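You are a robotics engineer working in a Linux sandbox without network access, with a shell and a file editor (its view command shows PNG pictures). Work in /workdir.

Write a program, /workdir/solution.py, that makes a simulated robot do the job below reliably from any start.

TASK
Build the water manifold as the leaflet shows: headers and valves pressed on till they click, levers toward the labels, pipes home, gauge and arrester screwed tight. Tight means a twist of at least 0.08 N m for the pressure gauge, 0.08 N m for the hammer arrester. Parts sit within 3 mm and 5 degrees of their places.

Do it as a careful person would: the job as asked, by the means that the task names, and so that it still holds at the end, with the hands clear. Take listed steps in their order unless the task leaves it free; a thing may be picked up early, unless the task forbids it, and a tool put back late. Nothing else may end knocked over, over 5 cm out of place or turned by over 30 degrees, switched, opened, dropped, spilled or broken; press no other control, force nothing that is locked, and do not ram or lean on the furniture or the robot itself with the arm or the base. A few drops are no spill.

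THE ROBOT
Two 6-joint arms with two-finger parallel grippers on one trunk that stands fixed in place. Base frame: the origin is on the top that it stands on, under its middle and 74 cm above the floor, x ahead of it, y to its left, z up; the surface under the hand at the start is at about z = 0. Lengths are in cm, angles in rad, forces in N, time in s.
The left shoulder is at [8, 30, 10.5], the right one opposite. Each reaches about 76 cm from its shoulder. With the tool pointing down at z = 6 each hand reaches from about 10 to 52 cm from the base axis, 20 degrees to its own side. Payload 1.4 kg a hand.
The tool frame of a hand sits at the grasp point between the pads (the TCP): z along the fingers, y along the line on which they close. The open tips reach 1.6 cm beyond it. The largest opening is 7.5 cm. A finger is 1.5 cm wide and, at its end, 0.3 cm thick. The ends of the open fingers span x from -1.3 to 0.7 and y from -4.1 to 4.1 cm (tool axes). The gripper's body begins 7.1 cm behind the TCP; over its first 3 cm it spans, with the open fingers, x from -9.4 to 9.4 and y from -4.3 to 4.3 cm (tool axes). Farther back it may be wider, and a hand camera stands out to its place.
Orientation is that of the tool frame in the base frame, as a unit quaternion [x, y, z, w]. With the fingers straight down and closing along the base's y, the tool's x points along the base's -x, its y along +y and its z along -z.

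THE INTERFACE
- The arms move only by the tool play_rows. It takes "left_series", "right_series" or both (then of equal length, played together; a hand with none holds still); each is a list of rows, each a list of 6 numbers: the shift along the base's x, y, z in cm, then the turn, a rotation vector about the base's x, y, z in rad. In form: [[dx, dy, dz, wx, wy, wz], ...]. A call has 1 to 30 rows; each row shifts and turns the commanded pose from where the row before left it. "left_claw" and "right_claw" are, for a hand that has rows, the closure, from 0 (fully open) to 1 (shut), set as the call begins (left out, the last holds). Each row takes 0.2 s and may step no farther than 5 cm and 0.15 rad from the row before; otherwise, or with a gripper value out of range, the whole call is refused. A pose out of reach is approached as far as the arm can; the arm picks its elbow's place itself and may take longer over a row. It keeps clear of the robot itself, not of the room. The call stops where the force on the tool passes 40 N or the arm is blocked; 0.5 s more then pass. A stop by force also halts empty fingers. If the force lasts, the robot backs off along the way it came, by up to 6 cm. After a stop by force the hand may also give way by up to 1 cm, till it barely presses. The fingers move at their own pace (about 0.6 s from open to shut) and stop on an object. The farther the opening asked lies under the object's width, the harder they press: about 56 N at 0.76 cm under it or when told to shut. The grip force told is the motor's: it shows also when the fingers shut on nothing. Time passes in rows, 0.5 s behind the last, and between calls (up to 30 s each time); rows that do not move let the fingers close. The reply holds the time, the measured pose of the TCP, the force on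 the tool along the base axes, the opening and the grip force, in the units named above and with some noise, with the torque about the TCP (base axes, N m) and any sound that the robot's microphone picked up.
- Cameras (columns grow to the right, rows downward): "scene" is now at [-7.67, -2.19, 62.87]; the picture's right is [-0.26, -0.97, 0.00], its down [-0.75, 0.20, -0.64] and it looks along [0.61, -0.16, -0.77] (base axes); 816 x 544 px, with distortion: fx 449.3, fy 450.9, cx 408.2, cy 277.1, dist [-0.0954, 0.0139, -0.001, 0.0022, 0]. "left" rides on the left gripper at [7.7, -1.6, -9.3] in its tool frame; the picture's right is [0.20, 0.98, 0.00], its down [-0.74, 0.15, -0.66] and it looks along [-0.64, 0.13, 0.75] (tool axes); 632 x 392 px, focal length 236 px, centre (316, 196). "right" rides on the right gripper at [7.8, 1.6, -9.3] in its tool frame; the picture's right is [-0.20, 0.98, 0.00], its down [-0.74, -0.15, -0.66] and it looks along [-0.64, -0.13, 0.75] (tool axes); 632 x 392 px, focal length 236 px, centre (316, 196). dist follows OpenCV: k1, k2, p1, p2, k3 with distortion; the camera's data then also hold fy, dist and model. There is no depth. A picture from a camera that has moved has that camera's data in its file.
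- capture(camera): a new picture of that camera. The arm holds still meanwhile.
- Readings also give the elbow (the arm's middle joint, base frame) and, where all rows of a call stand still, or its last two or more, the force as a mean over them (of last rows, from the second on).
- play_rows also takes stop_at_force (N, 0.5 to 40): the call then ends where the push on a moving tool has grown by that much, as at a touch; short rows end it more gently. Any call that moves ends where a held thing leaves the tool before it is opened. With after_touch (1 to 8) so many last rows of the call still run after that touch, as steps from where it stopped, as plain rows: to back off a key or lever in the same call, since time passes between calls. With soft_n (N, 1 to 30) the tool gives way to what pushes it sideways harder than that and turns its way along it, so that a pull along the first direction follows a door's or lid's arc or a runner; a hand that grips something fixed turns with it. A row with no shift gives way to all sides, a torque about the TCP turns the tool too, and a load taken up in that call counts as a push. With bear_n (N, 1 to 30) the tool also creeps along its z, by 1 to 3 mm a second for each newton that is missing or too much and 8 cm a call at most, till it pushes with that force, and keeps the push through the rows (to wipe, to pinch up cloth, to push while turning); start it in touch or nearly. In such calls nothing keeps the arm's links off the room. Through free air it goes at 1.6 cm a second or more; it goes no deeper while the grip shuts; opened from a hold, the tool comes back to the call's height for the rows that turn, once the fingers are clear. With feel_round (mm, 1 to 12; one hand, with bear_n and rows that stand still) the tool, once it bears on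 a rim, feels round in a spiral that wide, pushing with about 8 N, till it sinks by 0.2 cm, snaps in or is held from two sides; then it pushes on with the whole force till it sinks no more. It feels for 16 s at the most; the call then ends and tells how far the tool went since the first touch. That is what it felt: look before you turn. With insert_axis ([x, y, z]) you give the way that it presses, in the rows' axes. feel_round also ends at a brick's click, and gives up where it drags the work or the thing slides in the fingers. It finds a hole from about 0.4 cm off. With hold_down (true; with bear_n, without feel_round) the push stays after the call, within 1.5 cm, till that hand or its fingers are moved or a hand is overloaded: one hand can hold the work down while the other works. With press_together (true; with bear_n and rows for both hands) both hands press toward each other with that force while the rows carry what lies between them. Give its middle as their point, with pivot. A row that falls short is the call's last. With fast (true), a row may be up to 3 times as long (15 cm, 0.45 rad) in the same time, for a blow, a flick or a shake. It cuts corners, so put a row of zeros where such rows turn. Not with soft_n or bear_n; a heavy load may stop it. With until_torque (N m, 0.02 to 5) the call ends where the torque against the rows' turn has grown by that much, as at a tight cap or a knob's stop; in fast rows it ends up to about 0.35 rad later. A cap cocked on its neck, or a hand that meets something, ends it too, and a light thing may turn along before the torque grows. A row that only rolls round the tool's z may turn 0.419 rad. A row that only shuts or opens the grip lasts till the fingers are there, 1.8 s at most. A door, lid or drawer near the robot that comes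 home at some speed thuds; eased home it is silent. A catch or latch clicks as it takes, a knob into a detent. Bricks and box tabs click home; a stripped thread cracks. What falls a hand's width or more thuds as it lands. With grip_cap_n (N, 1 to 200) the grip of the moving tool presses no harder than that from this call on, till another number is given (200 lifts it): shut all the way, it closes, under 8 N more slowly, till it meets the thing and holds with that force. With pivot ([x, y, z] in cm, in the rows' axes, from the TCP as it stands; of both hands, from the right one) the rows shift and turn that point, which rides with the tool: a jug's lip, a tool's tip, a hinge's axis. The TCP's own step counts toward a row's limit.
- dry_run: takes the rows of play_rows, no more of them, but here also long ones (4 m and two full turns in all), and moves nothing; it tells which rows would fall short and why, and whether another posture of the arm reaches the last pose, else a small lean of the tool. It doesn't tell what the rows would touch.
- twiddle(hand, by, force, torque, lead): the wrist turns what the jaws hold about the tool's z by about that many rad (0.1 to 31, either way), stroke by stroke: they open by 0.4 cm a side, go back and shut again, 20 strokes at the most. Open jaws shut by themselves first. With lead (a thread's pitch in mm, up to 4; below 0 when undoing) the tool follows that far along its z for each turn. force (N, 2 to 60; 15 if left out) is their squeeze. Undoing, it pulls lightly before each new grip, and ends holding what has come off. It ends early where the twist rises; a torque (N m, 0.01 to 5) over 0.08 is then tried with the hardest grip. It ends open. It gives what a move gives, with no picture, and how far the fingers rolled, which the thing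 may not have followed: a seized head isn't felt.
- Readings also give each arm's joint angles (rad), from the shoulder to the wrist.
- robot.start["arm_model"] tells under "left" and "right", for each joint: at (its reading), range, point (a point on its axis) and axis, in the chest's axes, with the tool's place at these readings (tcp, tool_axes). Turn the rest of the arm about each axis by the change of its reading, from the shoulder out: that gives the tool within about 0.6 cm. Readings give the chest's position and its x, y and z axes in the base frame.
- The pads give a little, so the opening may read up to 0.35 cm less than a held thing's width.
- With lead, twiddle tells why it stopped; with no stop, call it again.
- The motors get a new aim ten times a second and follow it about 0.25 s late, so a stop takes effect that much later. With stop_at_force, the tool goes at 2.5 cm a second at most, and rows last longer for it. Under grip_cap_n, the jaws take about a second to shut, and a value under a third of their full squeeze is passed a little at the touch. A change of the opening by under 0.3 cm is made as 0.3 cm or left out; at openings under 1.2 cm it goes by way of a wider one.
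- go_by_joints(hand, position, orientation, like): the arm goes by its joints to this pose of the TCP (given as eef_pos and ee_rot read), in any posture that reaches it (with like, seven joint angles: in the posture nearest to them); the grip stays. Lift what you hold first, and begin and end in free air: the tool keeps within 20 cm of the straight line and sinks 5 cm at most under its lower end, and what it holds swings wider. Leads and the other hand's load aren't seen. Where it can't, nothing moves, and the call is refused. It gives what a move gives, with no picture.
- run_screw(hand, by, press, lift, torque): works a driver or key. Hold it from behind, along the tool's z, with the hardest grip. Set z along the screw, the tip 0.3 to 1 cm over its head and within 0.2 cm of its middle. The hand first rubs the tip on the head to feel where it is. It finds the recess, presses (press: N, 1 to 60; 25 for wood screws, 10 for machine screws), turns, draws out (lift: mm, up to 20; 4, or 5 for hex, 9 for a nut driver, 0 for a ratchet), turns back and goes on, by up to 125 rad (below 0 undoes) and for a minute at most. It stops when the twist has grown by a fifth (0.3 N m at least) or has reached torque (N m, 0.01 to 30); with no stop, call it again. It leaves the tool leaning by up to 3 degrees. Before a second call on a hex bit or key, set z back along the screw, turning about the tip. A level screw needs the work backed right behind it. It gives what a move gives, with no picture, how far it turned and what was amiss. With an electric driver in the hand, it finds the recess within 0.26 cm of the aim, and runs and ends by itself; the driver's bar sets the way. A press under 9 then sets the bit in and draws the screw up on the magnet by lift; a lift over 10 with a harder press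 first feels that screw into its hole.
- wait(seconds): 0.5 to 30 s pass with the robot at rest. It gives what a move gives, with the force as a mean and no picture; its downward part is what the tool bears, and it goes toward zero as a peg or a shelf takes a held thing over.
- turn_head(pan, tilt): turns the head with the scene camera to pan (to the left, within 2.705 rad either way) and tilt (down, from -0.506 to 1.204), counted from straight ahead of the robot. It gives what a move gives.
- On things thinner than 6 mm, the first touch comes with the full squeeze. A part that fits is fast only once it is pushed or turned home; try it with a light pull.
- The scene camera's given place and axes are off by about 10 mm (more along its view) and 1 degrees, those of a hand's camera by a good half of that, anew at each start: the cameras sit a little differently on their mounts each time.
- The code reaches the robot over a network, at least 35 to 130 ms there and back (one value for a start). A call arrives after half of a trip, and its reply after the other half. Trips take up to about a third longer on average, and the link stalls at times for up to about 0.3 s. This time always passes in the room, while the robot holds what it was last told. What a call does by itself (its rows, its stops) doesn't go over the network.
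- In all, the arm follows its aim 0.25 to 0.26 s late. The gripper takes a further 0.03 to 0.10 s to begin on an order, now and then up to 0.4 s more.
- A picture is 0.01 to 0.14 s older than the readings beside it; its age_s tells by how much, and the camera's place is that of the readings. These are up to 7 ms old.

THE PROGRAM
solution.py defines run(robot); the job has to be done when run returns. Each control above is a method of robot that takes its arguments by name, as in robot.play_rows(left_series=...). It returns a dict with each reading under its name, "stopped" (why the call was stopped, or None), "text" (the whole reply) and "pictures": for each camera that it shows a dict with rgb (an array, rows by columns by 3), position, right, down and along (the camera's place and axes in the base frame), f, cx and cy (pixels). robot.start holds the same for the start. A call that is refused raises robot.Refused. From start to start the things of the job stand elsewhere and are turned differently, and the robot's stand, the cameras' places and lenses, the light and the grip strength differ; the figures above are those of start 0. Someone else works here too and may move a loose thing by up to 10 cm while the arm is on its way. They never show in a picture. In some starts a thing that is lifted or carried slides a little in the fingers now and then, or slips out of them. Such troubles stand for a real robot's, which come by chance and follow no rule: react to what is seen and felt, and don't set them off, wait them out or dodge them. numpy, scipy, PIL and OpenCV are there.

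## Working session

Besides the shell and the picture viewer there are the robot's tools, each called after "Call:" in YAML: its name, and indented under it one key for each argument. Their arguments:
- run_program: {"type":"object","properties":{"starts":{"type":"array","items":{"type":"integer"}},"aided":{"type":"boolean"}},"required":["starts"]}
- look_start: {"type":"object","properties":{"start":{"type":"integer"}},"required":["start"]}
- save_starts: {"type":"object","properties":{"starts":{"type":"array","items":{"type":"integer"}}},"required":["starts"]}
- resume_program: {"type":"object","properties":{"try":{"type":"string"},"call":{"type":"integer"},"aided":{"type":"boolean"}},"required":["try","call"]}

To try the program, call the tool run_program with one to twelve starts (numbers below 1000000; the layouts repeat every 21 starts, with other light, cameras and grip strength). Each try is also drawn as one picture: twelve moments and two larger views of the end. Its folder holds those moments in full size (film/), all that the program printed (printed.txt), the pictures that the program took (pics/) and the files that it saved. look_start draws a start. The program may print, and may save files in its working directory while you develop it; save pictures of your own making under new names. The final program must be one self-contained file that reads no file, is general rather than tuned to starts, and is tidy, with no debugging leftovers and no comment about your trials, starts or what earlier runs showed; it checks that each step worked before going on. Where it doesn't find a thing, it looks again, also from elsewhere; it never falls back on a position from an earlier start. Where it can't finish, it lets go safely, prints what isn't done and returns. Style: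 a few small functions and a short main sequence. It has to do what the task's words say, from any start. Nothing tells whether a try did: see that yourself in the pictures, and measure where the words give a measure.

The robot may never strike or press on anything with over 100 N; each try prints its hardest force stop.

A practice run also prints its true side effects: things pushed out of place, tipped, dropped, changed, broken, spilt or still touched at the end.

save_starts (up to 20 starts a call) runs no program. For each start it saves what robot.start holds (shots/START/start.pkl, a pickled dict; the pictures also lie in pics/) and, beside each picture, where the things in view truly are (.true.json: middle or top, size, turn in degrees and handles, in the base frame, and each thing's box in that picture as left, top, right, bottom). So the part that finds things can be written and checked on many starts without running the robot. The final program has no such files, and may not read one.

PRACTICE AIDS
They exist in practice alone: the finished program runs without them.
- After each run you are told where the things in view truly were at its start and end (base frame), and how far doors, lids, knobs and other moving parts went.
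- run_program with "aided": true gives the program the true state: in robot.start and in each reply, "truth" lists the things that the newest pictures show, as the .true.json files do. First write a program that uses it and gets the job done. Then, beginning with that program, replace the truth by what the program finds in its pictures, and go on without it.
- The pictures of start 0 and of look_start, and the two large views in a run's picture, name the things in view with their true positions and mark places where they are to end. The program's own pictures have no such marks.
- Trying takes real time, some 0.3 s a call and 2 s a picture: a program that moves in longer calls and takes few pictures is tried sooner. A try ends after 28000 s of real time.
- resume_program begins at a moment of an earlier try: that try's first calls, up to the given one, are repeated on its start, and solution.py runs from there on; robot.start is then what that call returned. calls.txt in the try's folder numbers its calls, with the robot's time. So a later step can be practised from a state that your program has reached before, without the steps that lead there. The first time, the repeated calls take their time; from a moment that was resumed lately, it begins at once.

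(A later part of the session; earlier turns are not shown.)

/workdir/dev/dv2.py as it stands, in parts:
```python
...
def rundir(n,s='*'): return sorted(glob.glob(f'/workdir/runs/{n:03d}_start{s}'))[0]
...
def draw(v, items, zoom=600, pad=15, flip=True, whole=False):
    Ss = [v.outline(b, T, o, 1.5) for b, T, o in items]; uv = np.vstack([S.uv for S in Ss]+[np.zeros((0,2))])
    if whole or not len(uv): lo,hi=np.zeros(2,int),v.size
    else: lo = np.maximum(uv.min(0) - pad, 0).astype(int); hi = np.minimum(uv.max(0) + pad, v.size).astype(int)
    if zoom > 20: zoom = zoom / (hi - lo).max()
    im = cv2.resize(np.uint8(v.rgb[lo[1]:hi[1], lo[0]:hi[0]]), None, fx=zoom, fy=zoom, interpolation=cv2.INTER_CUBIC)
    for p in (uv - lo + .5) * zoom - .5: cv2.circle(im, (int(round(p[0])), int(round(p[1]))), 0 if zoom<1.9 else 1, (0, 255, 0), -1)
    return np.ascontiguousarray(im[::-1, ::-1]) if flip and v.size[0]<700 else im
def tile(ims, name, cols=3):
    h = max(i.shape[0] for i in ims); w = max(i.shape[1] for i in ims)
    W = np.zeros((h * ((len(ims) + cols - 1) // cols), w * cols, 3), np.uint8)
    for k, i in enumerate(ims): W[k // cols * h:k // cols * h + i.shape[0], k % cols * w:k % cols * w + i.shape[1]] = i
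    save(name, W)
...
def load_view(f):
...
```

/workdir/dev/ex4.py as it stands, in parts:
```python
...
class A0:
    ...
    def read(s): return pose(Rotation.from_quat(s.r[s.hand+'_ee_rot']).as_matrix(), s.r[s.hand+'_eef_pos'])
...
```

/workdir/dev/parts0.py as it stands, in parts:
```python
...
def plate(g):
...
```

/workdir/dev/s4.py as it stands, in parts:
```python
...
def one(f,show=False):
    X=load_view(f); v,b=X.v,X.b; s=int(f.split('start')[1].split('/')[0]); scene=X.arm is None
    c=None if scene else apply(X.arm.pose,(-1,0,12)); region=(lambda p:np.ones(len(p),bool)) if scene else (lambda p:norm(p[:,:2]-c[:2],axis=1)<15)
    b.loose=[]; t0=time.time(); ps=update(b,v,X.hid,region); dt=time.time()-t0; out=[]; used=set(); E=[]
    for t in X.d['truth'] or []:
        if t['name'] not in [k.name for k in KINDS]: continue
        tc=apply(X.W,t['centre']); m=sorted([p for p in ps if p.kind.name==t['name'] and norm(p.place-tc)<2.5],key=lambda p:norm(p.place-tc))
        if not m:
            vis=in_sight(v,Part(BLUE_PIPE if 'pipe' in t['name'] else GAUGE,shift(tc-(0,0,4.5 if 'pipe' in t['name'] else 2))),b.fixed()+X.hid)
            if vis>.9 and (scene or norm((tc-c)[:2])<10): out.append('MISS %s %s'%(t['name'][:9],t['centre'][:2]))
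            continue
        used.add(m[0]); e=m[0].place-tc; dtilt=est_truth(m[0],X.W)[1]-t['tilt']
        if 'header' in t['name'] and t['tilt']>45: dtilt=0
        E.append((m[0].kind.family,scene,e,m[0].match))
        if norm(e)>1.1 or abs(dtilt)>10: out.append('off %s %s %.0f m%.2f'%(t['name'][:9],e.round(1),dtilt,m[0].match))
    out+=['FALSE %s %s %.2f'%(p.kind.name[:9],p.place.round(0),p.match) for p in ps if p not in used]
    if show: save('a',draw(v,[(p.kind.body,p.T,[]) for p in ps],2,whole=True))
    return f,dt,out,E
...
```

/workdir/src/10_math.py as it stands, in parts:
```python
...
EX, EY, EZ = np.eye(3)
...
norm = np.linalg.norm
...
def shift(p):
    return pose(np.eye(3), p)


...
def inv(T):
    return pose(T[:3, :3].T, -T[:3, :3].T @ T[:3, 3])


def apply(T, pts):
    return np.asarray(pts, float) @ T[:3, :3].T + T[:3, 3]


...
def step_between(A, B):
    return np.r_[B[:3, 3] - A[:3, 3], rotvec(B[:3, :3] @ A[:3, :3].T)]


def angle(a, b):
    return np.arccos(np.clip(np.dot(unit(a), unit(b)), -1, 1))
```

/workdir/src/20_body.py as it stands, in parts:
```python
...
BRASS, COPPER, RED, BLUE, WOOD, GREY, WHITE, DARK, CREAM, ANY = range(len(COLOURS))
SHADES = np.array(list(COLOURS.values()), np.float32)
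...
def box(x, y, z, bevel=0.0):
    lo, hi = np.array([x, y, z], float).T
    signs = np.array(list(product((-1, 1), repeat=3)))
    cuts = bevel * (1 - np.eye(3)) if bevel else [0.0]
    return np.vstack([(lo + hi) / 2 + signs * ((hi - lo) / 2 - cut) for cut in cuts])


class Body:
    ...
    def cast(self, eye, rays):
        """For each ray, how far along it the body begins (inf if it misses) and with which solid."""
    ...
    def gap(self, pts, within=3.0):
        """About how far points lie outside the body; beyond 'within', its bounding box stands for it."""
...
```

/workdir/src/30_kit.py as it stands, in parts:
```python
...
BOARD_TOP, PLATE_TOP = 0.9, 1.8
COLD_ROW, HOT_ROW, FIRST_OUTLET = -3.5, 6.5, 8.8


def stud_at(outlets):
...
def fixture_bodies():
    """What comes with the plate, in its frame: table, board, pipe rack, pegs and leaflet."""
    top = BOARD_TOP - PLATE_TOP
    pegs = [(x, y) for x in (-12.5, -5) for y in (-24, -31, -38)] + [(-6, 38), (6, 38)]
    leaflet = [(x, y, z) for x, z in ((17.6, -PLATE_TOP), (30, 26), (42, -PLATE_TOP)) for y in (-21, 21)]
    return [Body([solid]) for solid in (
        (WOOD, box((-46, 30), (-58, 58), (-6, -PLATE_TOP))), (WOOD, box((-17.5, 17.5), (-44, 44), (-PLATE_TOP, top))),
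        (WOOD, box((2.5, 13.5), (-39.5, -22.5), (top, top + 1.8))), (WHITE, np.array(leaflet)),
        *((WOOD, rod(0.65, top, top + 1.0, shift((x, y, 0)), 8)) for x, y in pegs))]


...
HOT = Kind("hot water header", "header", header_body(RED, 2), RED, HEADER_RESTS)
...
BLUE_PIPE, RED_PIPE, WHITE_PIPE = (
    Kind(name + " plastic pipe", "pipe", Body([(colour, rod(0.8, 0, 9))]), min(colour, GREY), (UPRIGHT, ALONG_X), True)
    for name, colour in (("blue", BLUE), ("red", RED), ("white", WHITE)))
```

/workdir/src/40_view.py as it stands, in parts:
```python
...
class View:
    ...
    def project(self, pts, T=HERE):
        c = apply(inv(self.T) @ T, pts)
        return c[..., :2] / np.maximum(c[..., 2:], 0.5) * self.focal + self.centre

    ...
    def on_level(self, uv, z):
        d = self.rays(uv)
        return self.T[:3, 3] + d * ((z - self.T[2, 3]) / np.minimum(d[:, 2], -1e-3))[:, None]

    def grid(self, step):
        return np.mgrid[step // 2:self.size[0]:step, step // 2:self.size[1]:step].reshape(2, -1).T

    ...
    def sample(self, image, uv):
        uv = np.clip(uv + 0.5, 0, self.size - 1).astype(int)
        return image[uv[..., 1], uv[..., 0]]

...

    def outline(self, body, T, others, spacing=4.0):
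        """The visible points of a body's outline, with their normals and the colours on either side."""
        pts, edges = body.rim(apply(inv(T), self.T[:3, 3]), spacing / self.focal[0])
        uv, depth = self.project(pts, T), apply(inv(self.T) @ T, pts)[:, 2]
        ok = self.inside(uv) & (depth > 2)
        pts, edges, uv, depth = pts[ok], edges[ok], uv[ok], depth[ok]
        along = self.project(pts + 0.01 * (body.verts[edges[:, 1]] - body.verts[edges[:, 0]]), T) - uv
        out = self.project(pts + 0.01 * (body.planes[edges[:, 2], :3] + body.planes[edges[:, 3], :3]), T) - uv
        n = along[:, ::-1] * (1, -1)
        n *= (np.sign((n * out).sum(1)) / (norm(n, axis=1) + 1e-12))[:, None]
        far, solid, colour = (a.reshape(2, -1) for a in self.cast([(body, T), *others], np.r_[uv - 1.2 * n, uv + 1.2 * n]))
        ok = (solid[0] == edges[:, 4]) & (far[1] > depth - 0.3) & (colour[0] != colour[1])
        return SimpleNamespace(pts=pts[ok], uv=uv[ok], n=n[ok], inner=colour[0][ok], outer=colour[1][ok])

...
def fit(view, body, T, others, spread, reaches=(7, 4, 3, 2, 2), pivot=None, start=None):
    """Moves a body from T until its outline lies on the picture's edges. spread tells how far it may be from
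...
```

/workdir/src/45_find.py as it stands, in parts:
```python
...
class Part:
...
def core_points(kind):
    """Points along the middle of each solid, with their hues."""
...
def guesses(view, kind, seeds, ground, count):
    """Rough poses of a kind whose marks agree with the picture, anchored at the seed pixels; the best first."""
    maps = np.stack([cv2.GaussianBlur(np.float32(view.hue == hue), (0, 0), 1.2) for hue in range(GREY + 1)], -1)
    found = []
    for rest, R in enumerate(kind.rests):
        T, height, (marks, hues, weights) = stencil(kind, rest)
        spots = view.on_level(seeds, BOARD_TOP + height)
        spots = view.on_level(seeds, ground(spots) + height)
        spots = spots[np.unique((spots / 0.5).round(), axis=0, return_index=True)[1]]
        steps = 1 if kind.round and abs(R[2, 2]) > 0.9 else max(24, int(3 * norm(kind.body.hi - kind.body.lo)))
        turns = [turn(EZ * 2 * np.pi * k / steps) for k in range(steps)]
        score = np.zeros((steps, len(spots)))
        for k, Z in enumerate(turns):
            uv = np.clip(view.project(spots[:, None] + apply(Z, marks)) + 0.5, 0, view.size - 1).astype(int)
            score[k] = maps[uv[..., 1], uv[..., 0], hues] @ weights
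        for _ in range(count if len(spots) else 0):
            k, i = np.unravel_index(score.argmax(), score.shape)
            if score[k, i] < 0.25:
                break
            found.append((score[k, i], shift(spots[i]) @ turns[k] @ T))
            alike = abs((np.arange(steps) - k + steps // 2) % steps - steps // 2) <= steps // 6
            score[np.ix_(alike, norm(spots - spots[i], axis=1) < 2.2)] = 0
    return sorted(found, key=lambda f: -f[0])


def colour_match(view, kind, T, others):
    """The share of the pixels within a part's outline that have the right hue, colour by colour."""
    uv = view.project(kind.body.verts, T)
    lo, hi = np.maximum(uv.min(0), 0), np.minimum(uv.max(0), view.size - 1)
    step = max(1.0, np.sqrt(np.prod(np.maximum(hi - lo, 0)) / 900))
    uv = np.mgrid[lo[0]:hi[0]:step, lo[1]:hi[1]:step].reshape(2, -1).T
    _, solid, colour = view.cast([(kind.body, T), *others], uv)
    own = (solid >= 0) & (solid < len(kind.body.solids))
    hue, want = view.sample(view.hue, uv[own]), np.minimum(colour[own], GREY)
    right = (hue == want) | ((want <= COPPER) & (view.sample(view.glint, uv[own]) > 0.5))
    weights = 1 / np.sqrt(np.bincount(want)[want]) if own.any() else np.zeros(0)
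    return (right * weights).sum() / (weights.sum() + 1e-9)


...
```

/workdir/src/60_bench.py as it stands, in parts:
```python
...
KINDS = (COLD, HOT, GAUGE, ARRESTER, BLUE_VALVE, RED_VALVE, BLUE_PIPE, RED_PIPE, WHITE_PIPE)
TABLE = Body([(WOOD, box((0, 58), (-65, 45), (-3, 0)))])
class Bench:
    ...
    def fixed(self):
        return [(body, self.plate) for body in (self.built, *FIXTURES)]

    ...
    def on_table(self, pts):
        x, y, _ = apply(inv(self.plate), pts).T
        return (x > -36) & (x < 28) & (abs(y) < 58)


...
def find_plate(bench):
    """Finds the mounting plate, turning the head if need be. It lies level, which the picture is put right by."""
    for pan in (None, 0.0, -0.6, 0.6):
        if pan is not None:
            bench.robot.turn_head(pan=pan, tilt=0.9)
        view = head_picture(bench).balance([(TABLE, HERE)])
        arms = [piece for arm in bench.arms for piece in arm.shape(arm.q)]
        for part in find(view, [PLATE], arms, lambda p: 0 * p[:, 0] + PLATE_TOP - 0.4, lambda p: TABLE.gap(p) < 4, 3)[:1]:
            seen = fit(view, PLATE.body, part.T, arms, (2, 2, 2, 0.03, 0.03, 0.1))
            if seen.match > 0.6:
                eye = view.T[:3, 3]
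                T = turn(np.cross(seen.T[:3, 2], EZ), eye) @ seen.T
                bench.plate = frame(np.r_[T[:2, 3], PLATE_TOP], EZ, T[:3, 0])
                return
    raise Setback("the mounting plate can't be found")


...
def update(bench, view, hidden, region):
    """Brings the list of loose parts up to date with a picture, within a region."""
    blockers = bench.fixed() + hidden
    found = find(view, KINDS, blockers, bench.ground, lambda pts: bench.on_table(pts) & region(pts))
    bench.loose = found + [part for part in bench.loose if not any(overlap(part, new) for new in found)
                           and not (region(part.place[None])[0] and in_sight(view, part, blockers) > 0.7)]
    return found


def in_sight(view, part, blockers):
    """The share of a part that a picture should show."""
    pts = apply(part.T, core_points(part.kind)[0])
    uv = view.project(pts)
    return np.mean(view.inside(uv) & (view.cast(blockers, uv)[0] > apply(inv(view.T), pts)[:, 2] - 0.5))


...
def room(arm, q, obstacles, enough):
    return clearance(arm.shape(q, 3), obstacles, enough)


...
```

View /workdir/v/a.png

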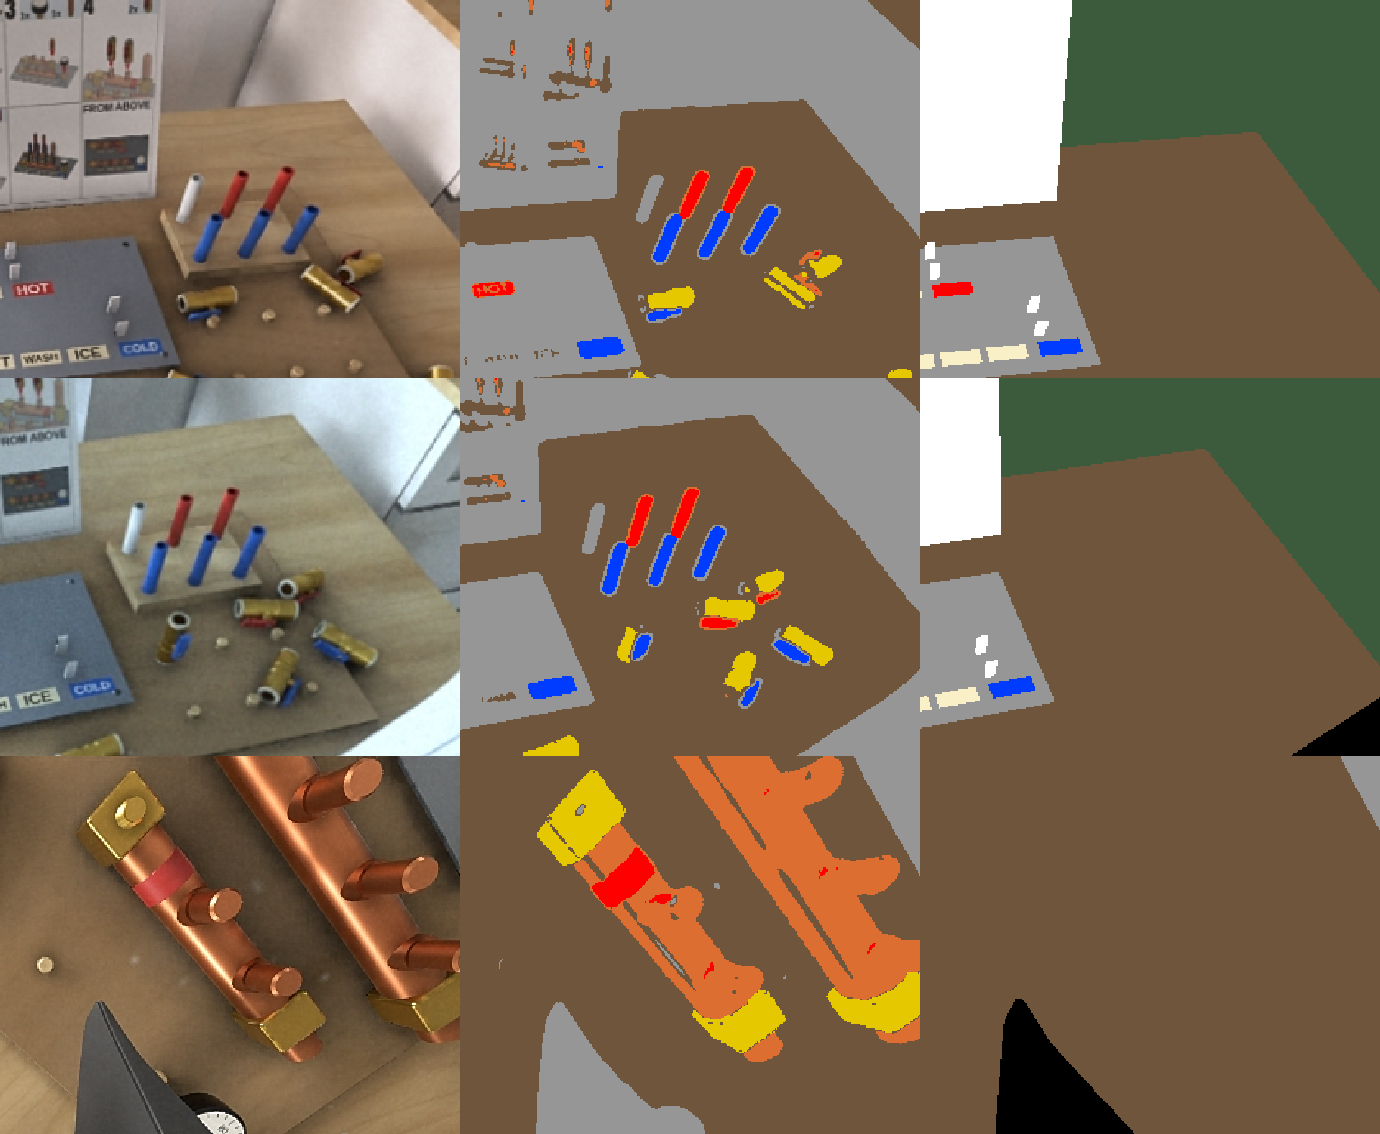

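```bash
cd /workdir; python3 - <<'EOF'
s=open('src/45_find.py').read()
a=s.index('def colour_match')
s=s[:a]+'''def colour_match(view, part, others):
    """The pixels within a part's outline, and how well their hues agree with it, all colours counting alike."""
    uv = view.project(part.kind.body.verts, part.T)
    lo, hi = np.maximum(uv.min(0), 0), np.minimum(uv.max(0), view.size - 1)
    step = max(1.0, np.sqrt(np.prod(np.maximum(hi - lo, 0)) / 1200))
    uv = np.mgrid[lo[0]:hi[0]:step, lo[1]:hi[1]:step].reshape(2, -1).T
    _, solid, colour = view.cast([(part.kind.body, part.T), *others], uv)
    own = (solid >= 0) & (solid < len(part.kind.body.solids))
    if own.sum() < 10:
        return uv[own], 0.0
    hue, want = view.sample(view.hue, uv[own]), np.minimum(colour[own], GREY)
    right = np.select([hue == want, (want <= COPPER) & (view.sample(view.glint, uv[own]) > 0.5),
                       (want + hue == COPPER + RED) & (hue * want > 0), colour[own] == WHITE], [1, 1, 0.6, 0.4])
    weights = 1 / np.sqrt(np.bincount(want)[want])
    unseen = {colour for colour, _ in part.kind.body.solids if colour in (RED, BLUE)} - set(want[right > 0])
    return uv[own], right @ weights / weights.sum() * (0.7 if unseen else 1)


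def overlap(a, b):
    """Whether two parts would take up the same room."""
    return any((p.kind.body.gap(apply(inv(p.T) @ q.T, core_points(q.kind)[0]), 1.0) < 0.05).any()
               for p, q in ((a, b), (b, a)))


def alike(a, b):
    corners = box(*np.c_[a.kind.body.lo, a.kind.body.hi]) * (EZ if a.kind.round else 1)
    return a.kind is b.kind and norm(apply(a.T, corners) - apply(b.T, corners), axis=1).max() < 1.0


def find(view, kinds, others, ground, region, hints=(), count=8):
    """The parts of these kinds that a picture shows within region (a test for points), the clearest first.
    hints are parts that may be there."""
    uv, rough = view.grid(2), list(hints)
    uv = uv[region(view.on_level(uv, 3.0))]
    for key in sorted({kind.key for kind in kinds}):
        seeds = uv[view.sample(cv2.erode(np.uint8(view.hue == key), np.ones((2, 2))), uv) > 0]
        seeds = seeds[np.unique((view.on_level(seeds, 3.0) / 0.4).round(), axis=0, return_index=True)[1]]
        seeds = seeds[np.isin(view.cast(others, seeds)[2], (WOOD, ANY) + (GREY,) * (key != GREY))]
        rough += [Part(kind, T, score) for kind in kinds if kind.key == key and len(seeds)
                  for score, T in guesses(view, kind, seeds, ground, count)]
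    fitted = []
    for guess in sorted(rough, key=lambda p: -p.match):
        if any(alike(guess, part) for part, *_ in fitted) or colour_match(view, guess, others)[1] < 0.3:
            continue
        size = norm(guess.kind.body.hi - guess.kind.body.lo)
        near = [(body, T) for body, T in others if hides(view, body, T, guess.place, size / 2 + 2)]
        f = fit(view, guess.kind.body, guess.T, near, (1.5, 1.5, 0.4, 1.5 / size, 1.5 / size, 0.4))
        if f.match > 0.4 and f.count > 15:
            part = Part(guess.kind, f.T)
            pixels, agreement = colour_match(view, part, near)
            part.match = f.match * agreement
            fitted.append((part, pixels, (part.match - 0.2) * f.count ** 0.3))
    kept = []
    for part, pixels, _ in sorted(fitted, key=lambda f: -f[2]):
        taken = np.isfinite(view.cast([(p.kind.body, p.T) for p in kept], pixels)[0])
        if part.match > 0.3 and taken.mean() < 0.4 and not any(overlap(part, other) for other in kept):
            kept.append(part)
    return kept


def hides(view, body, T, point, radius):
    """Whether a body may show in a picture within radius of a point."""
    eye, middle = view.T[:3, 3], apply(T, body.mid)
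    spans = [np.arcsin(min(1.0, r / norm(p - eye))) for p, r in ((point, radius), (middle, norm(body.hi - body.mid)))]
    return max(spans) > 1.5 or angle(point - eye, middle - eye) < sum(spans)


'''
s=s.replace("    return sorted(found, key=lambda f: -f[0])","    return found")
open('src/45_find.py','w').write(s)
s=open('src/60_bench.py').read()
s=s.replace("lambda p: TABLE.gap(p) < 4, 3)[:1]","lambda p: TABLE.gap(p) < 4, count=3)[:1]")
s=s.replace('''    found = find(view, KINDS, blockers, bench.ground, lambda pts: bench.on_table(pts) & region(pts))
''','''    racked = [Part(kind, bench.plate @ shift(hole)) for kind in KINDS if kind.family == "pipe" for hole in RACK_HOLES]
    hints = [part for part in bench.loose + racked if in_sight(view, part, blockers) > 0.3]
    found = find(view, KINDS, blockers, bench.ground, lambda pts: bench.on_table(pts) & region(pts), hints)
    found = [part for part in found if region(apply(part.T, core_points(part.kind)[0])).any()]
''')
s=s.replace("(x < 28)","(x < 36)")
open('src/60_bench.py','w').write(s)
s=open('src/30_kit.py').read()
s=s.replace("box((-46, 30)","box((-46, 38)").replace("COLD_ROW, HOT_ROW, FIRST_OUTLET = -3.5, 6.5, 8.8\n","COLD_ROW, HOT_ROW, FIRST_OUTLET = -3.5, 6.5, 8.8\nRACK_HOLES = [(x, y, BOARD_TOP - PLATE_TOP) for x in (4.5, 11.5) for y in (-25, -31, -37)]\n")
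open('src/30_kit.py','w').write(s)
EOF
sed -i 's/b.loose=\[\]; t0/b.loose=[] if scene or os.environ.get("FRESH") else b.loose; t0/' dev/s4.py; FRESH=1 python3 dev/s4.py 9 all
```

```text
81 views 273 found {'off lev': 10, 'FALSE [': 2, 'FALSE ar': 8, 'FALSE pla': 51, 'off wat': 8, 'off pla': 1, 'MISS ar': 2, 'MISS lev': 10, 'FALSE lev': 1, 'FALSE [58': 1} cpu 1.7
valve scene 41 [ 0.02 -0.12 -0.08] [0.48 0.94 0.72] match [0.38 0.61]
valve hand 68 [-0.14 -0.13 -0.04] [0.38 0.36 0.47] match [0.58 0.71]
pipe scene 39 [-0.12 -0.03 -0.02] [0.51 0.4  0.1 ] match [0.63 0.86]
pipe hand 44 [ 0.   -0.07 -0.05] [0.22 0.29 0.1 ] match [0.81 0.93]
header scene 20 [-0.03  0.03 -0.05] [0.64 0.48 0.47] match [0.51 0.68]
header hand 25 [-0.21  0.25 -0.19] [0.68 0.66 1.37] match [0.58 0.73]
gauge scene 10 [-0.07 -0.03 -0.08] [0.12 0.05 0.12] match [0.55 0.58]
gauge hand 5 [-0.42  0.44 -0.31] [0.54 0.51 0.45] match [0.59 0.67]
arrester scene 8 [ 0.11  0.07 -0.02] [0.37 0.41 0.12] match [0.35 0.66]
arrester hand 13 [-0.21  0.17 -0.14] [0.36 0.54 0.25] match [0.67 0.8 ]
start0/view002 off red lever [ 0.5 -1.1 -0.7] 6 m0.46; FALSE pressure  [  4. -35.   2.] 0.41
start0/view005 off blue leve [ 0.2 -1.1 -0.7] 10 m0.51; off red lever [ 0.5 -1.6 -0.7] 11 m0.35
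start0/view013 FALSE hammer ar [30. 13.  2.] 0.76; FALSE hammer ar [32. 19.  6.] 0.62; FALSE white pla [27.  3.  2.] 0.51
start0/view014 FALSE white pla [29.  7.  2.] 0.66; FALSE white pla [39.  7.  2.] 0.47
start0/view015 FALSE white pla [59. 10.  1.] 0.95; FALSE white pla [42.  7.  2.] 0.50; FALSE white pla [34.  7.  2.] 0.49
start0/view016 off hot water [-0.6 -0.9 -1.5] 89 m0.71
start0/view024 FALSE white pla [46. -6.  1.] 0.83; FALSE white pla [ 29. -27.   2.] 0.47
start0/view025 FALSE white pla [ 27. -24.   2.] 0.74
start0/view026 FALSE white pla [ 34. -28.   2.] 0.45; FALSE white pla [ 27. -26.   2.] 0.49
start0/view027 FALSE white pla [ 45. -18.   2.] 0.50
start0/view031 off blue leve [-0.6 -0.2 -0.6] 14 m0.52
start13/view002 off blue plas [-1.9  1.4  0. ] 0 m0.32; off cold wate [ 0.6  0.5 -0.9] 1 m0.67; MISS hammer ar [49.6, 22.7]; MISS red lever [37.8, -55.2]; MISS red lever [34.8, -50.4]; FALSE white pla [ 67. -36.   4.] 0.53; FALSE white pla [ 50. -36.   5.] 0.44; FALSE blue plas [ 43. -50.   5.] 0.33
start13/view005 off cold wate [ 0.7  0.5 -1. ] 1 m0.70; MISS hammer ar [49.6, 22.7]; MISS red lever [37.8, -55.2]; MISS red lever [34.8, -50.4]; FALSE white pla [ 67. -36.   4.] 0.47; FALSE blue plas [ 43. -50.   5.] 0.32; FALSE red plast [ 52. -51.   5.] 0.32
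start13/view013 FALSE hammer ar [33. 24.  2.] 0.38
start13/view014 FALSE white pla [38.  7.  2.] 0.86
start13/view015 FALSE white pla [41.  7.  2.] 0.52
start13/view016 FALSE hammer ar [32. 33.  2.] 0.52; FALSE white pla [11. 36.  1.] 0.48; FALSE hammer ar [30. 25.  2.] 0.37
start13/view017 FALSE hammer ar [30. 32.  2.] 0.53
start13/view026 FALSE white pla [ 27. -24.   2.] 0.64; FALSE white pla [ 10. -35.   1.] 0.57
start13/view027 FALSE white pla [ 27. -20.   2.] 0.65; FALSE white pla [ 41. -27.   2.] 0.56; FALSE white pla [ 31. -27.   2.] 0.48
start13/view028 FALSE white pla [ 59. -35.   1.] 0.80
start2/view002 off blue leve [-0.7  0.4  1.8] 74 m0.37; MISS red lever [45.6, -52.5]; off red lever [ 0.5 -0.9 -0.7] 4 m0.60
start2/view005 MISS red lever [45.6, -52.5]; off red lever [ 0.5 -1.  -0.7] 4 m0.69
start2/view013 FALSE white pla [28.  3.  2.] 0.52; FALSE white pla [ 9. 21.  1.] 0.48
start2/view014 off cold wate [ 0.8  0.8 -0.1] 1 m0.72; FALSE white pla [43.  7.  2.] 0.52; FALSE white pla [32.  7.  2.] 0.44
start2/view015 FALSE white pla [60. 10.  1.] 1.00; FALSE white pla [43.  7.  2.] 0.52
start2/view024 FALSE white pla [46. -5.  1.] 0.88
start2/view025 FALSE white pla [ 42. -28.   2.] 0.52
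start2/view026 FALSE white pla [ 46. -18.   2.] 0.48
start20/view002 MISS blue leve [28.0, -54.4]; off hot water [ 2.1 -1.   0.4] 0 m0.48; MISS red lever [37.9, -54.8]; FALSE pressure  [ 30. -54.   2.] 0.39
start20/view005 off blue leve [ 0.5 -0.8 -0.9] 10 m0.45; off red lever [ 0.3 -0.1 -0.8] 16 m0.37
start20/view013 FALSE hammer ar [29. 14.  6.] 0.41
start20/view015 off hot water [ 0.8 -0.4  1.6] 0 m0.49; FALSE white pla [61. 12.  1.] 0.90; FALSE white pla [39.  8.  2.] 0.48; FALSE white pla [39. 24.  2.] 0.32
start20/view017 off hot water [ 0.9 -0.4  1.2] 0 m0.52
start20/view024 FALSE white pla [ 29. -22.   2.] 0.71; FALSE white pla [ 29. -11.   2.] 0.49
start20/view025 FALSE blue leve [ 34. -34.   2.] 0.54; FALSE blue plas [ 31. -25.   3.] 0.39
start20/view026 FALSE white pla [ 30. -23.   2.] 0.73; FALSE white pla [ 37. -26.   2.] 0.43
start20/view029 off blue leve [-0.3 -0.8 -0.9] 4 m0.60
start6/view002 MISS blue leve [25.8, -55.9]
start6/view005 MISS red lever [52.0, -34.9]; FALSE white pla [ 51. -39.   5.] 0.44; FALSE red plast [ 52. -46.   5.] 0.36; FALSE red plast [ 52. -53.   5.] 0.35
start6/view013 FALSE white pla [32.  6.  2.] 0.54; FALSE white pla [ 9. 19.  5.] 0.46; FALSE hammer ar [29. 12.  2.] 0.42
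start6/view015 FALSE white pla [43.  6.  2.] 0.85; FALSE pressure  [58.  7.  3.] 0.62
start6/view017 off hot water [-0.3 -0.7 -1.5] 87 m0.56
start6/view025 FALSE white pla [ 27. -25.   2.] 0.70
```

```bash
cd /workdir; cat > dev/s6.py <<'EOF'
exec(open('/workdir/dev/dv2.py').read())
ims=[]
X=load_view(rundir(9,13)+'/view005.pkl'); v=X.v; bl=X.b.fixed()+X.hid
H=[(BLUE_PIPE.body,X.b.plate@shift(h),bl) for h in RACK_HOLES]; ims.append(draw(v,H,500))
for (b,T,o),k in zip(H,[BLUE_PIPE]*3+[WHITE_PIPE,RED_PIPE,RED_PIPE]):
    f=fit(v,k.body,T,bl,(1.5,1.5,.4,.16,.16,.4)); print(k.name,round(colour_match(v,Part(k,T),bl)[1],2),round(f.match,2),f.count,step_between(T,f.T))
X=load_view(rundir(9,0)+'/view016.pkl'); v=X.v; bl=X.b.fixed()+X.hid
uv=v.grid(2); seeds=uv[v.sample(v.hue,uv)==RED]
for sc,T in guesses(v,HOT,seeds,X.b.ground,8):
    f=fit(v,HOT.body,T,bl,(1.5,1.5,.4,.07,.07,.4)); print(round(sc,2),T[:3,3],T[:3,2],round(colour_match(v,Part(HOT,T),bl)[1],2),round(f.match,2),f.count,round(colour_match(v,Part(HOT,f.T),bl)[1],2))
    if T[2,2]>.9 and len(ims)<3: ims+=[draw(v,[(HOT.body,T,bl)],500),draw(v,[(HOT.body,f.T,bl)],500)]
tile(ims,'a',3)
EOF
python3 dev/s6.py
```

```text
blue plastic pipe 0.92 1.0 16 [-0.147  0.006 -0.016 -0.004 -0.009 -0.008]
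blue plastic pipe 0.84 1.0 15 [-0.155 -0.024 -0.021 -0.006 -0.009  0.024]
blue plastic pipe 0.87 1.0 15 [-0.11  -0.075 -0.011 -0.003 -0.006  0.   ]
white plastic pipe 0.99 0.69 16 [ 0.039  0.055 -0.005  0.012 -0.009 -0.006]
red plastic pipe 0.92 1.0 15 [-0.109 -0.102 -0.014 -0.004 -0.006 -0.018]
red plastic pipe 0.85 1.0 15 [-0.082 -0.129 -0.007 -0.004 -0.002  0.016]
0.97 [33.807 20.315  0.9  ] [0. 0. 1.] 0.85 0.86 126 0.93
0.8 [33.244 21.789  0.9  ] [0. 0. 1.] 0.5 0.17 139 0.55
0.53 [46.977 14.291  0.9  ] [0. 0. 1.] 0.58 0.18 60 0.61
0.41 [39.616 27.224  0.9  ] [0. 0. 1.] 0.4 0.1 99 0.38
0.36 [47.362 24.935  0.9  ] [0. 0. 1.] 0.24 0.06 106 0.26
0.35 [37.546 12.336  0.9  ] [0. 0. 1.] 0.61 0.12 42 0.59
0.3 [38.954 29.262  0.9  ] [0. 0. 1.] 0.33 0.12 113 0.39
0.28 [37.693 14.379  0.9  ] [0. 0. 1.] 0.34 0.1 68 0.37
0.88 [33.614 18.727  2.5  ] [0.121 0.993 0.   ] 0.8 0.6 150 0.84
0.62 [33.206 20.19   2.5  ] [0.024 1.    0.   ] 0.45 0.13 168 0.6
0.6 [46.335 12.831  2.5  ] [-0.943 -0.332  0.   ] 0.49 0.14 57 0.49
0.49 [38.424 28.168  2.5  ] [0.958 0.286 0.   ] 0.4 0.12 130 0.39
0.41 [38.844 26.284  2.5  ] [0.981 0.192 0.   ] 0.38 0.09 118 0.42
0.34 [49.767 21.296  2.5  ] [-0.072 -0.997  0.   ] 0.41 0.3 80 0.4
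0.91 [33.789 23.068  2.5  ] [-0.024 -1.     0.   ] 0.6 0.57 139 0.84
0.81 [33.432 21.38   2.5  ] [-0.121 -0.993  0.   ] 0.71 0.47 116 0.85
0.49 [42.895 11.273  2.5  ] [0.943 0.332 0.   ] 0.5 0.23 53 0.49
0.41 [42.281 26.966  2.5  ] [-0.981 -0.192  0.   ] 0.43 0.17 114 0.44
0.37 [43.607 29.404  2.5  ] [-0.995  0.097  0.   ] 0.34 0.14 129 0.43
0.34 [49.044 16.652  2.5  ] [0.072 0.997 0.   ] 0.38 0.19 80 0.37
0.33 [42.388 13.518  2.5  ] [0.943 0.332 0.   ] 0.34 0.08 79 0.39
```

```bash
cd /workdir; python3 - <<'EOF'
s=open('src/45_find.py').read()
s=s.replace('''    right = np.select([hue == want, (want <= COPPER) & (view.sample(view.glint, uv[own]) > 0.5),
                       (want + hue == COPPER + RED) & (hue * want > 0), colour[own] == WHITE], [1, 1, 0.6, 0.4])
    weights = 1 / np.sqrt(np.bincount(want)[want])
''','''    lit = np.clip(view.sample(view.shade, uv[own])[:, 0] / (SHADES[colour[own], 0] * 0.5 + 1e-6), 0, 1)
    right = np.select([hue == want, (want <= COPPER) & (view.sample(view.glint, uv[own]) > 0.5),
                       (want + hue == COPPER + RED) & (hue * want > 0), (want == GREY) & (hue == WOOD)],
                      [np.where(colour[own] >= WHITE, lit, 1), 1, 0.6, 0.4])
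    weights = 1 / np.sqrt(np.bincount(colour[own])[colour[own]])
''')
s=s.replace("if f.match > 0.4 and f.count > 15:","if f.match > 0.4 and f.count > max(10, 0.4 * len(view.outline(guess.kind.body, f.T, []).uv)):")
s=s.replace("seeds = seeds[np.isin(view.cast(others, seeds)[2], (WOOD, ANY) + (GREY,) * (key != GREY))]","seeds = seeds[np.isin(view.cast(others, seeds)[2], (WOOD, ANY) + (GREY,) * (key != GREY))]")
open('src/45_find.py','w').write(s)
s=open('src/60_bench.py').read()
s=s.replace("lambda pts: bench.on_table(pts) & region(pts), hints)","bench.on_table, hints)")
open('src/60_bench.py','w').write(s)
s=open('src/40_view.py').read()
s=s.replace("def outline(self, body, T, others, spacing=4.0):","def outline(self, body, T, others, spacing=3.0):")
open('src/40_view.py','w').write(s)
EOF
python3 dev/s4.py 9 all
```

```text
81 views 299 found {'off lev': 9, 'FALSE pla': 22, 'FALSE ar': 2, 'off wat': 3, 'MISS ar': 3, 'MISS lev': 9, 'off pla': 4, 'off ar': 1, 'FALSE [': 1} cpu 2.4
valve scene 43 [ 0.03 -0.14 -0.09] [0.41 1.   0.72] match [0.44 0.57]
valve hand 78 [-0.11 -0.12 -0.05] [0.36 0.33 0.39] match [0.56 0.69]
pipe scene 41 [-0.09 -0.07 -0.02] [0.27 0.35 0.08] match [0.79 0.88]
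pipe hand 48 [-0.02 -0.07 -0.05] [0.31 0.46 0.16] match [0.73 0.9 ]
header scene 20 [-0.01  0.01 -0.06] [0.17 0.16 0.41] match [0.48 0.68]
header hand 33 [-0.21  0.26 -0.24] [0.5  0.49 0.44] match [0.64 0.74]
gauge scene 10 [-0.07 -0.01 -0.1 ] [0.11 0.05 0.13] match [0.53 0.6 ]
gauge hand 6 [-0.36  0.44 -0.38] [0.62 0.52 0.56] match [0.62 0.7 ]
arrester scene 8 [ 0.12  0.12 -0.02] [0.41 0.56 0.13] match [0.41 0.64]
arrester hand 12 [-0.21  0.22 -0.18] [0.36 0.55 0.32] match [0.73 0.79]
start0/view002 off red lever [ 0.6 -1.  -0.7] 4 m0.45; FALSE white pla [ 51. -38.   2.] 0.66
start0/view005 off blue leve [ 0.2 -1.  -0.7] 8 m0.44; off red lever [ 0.6 -1.1 -0.7] 5 m0.44; FALSE white pla [ 52. -39.   2.] 0.64
start0/view013 FALSE hammer ar [30. 13.  2.] 0.69
start13/view002 off cold wate [ 0.6  0.5 -0.9] 1 m0.68; MISS hammer ar [49.6, 22.7]; MISS red lever [37.8, -55.2]; MISS red lever [34.8, -50.4]; FALSE white pla [ 52. -38.   2.] 0.75; FALSE white pla [ 67. -36.   4.] 0.50
start13/view005 MISS hammer ar [49.6, 22.7]; MISS red lever [37.8, -55.2]; MISS red lever [34.8, -50.4]; FALSE white pla [ 52. -38.   2.] 0.83; FALSE white pla [ 67. -36.   4.] 0.39
start13/view015 MISS hammer ar [49.6, 22.7]
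start13/view016 FALSE hammer ar [32. 33.  2.] 0.44
start13/view030 off red lever [-0.2  0.9  1.6] -92 m0.45
start2/view002 MISS red lever [45.6, -52.5]; off red lever [ 0.4 -1.  -0.7] 4 m0.55; FALSE red plast [ 55. -53.   1.] 0.98; FALSE red plast [ 55. -46.   1.] 0.97
start2/view005 MISS red lever [45.6, -52.5]; off red lever [ 0.5 -1.1 -0.7] 5 m0.51; FALSE red plast [ 55. -53.   1.] 0.99; FALSE red plast [ 55. -46.   1.] 0.98; FALSE white pla [ 54. -39.   2.] 0.76
start2/view014 off cold wate [ 0.8  0.8 -0.1] 1 m0.74
start20/view002 MISS blue leve [28.0, -54.4]; off hot water [ 1.  -0.4  1.7] 0 m0.52; MISS red lever [37.9, -54.8]; FALSE white pla [ 54. -36.   2.] 0.84; FALSE white pla [ 19. -41.   4.] 0.62
start20/view005 off blue leve [ 0.5 -1.1 -0.9] 10 m0.41; off red lever [ 0.3 -0.1 -0.8] 16 m0.37; FALSE red plast [ 57. -51.   1.] 0.97; FALSE white pla [ 55. -36.   2.] 0.92
start20/view029 off blue leve [-0.3 -0.8 -0.9] 4 m0.57
start6/view002 off blue plas [ 1.  -0.8 -0. ] 0 m0.87; off hammer ar [ 0.7 -1.4  0. ] 2 m0.33; FALSE white pla [18. 33.  5.] 0.58; FALSE pressure  [ 53. -34.   3.] 0.42
start6/view005 MISS red lever [52.0, -34.9]; FALSE red plast [ 53. -53.   2.] 0.98; FALSE blue plas [ 45. -53.   2.] 0.98; FALSE white pla [21. 44.  4.] 0.92; FALSE white pla [ 52. -40.   2.] 0.73; FALSE white pla [15. 34.  5.] 0.32
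start6/view015 FALSE white pla [59.  9.  1.] 0.64
start6/view027 off blue plas [ 0.7  1.5 -0. ] 2 m0.34
start6/view030 off blue plas [-0.3 -1.1 -0.2] 2 m0.96; off red plast [-0.  -1.2 -0.2] 2 m0.72
```

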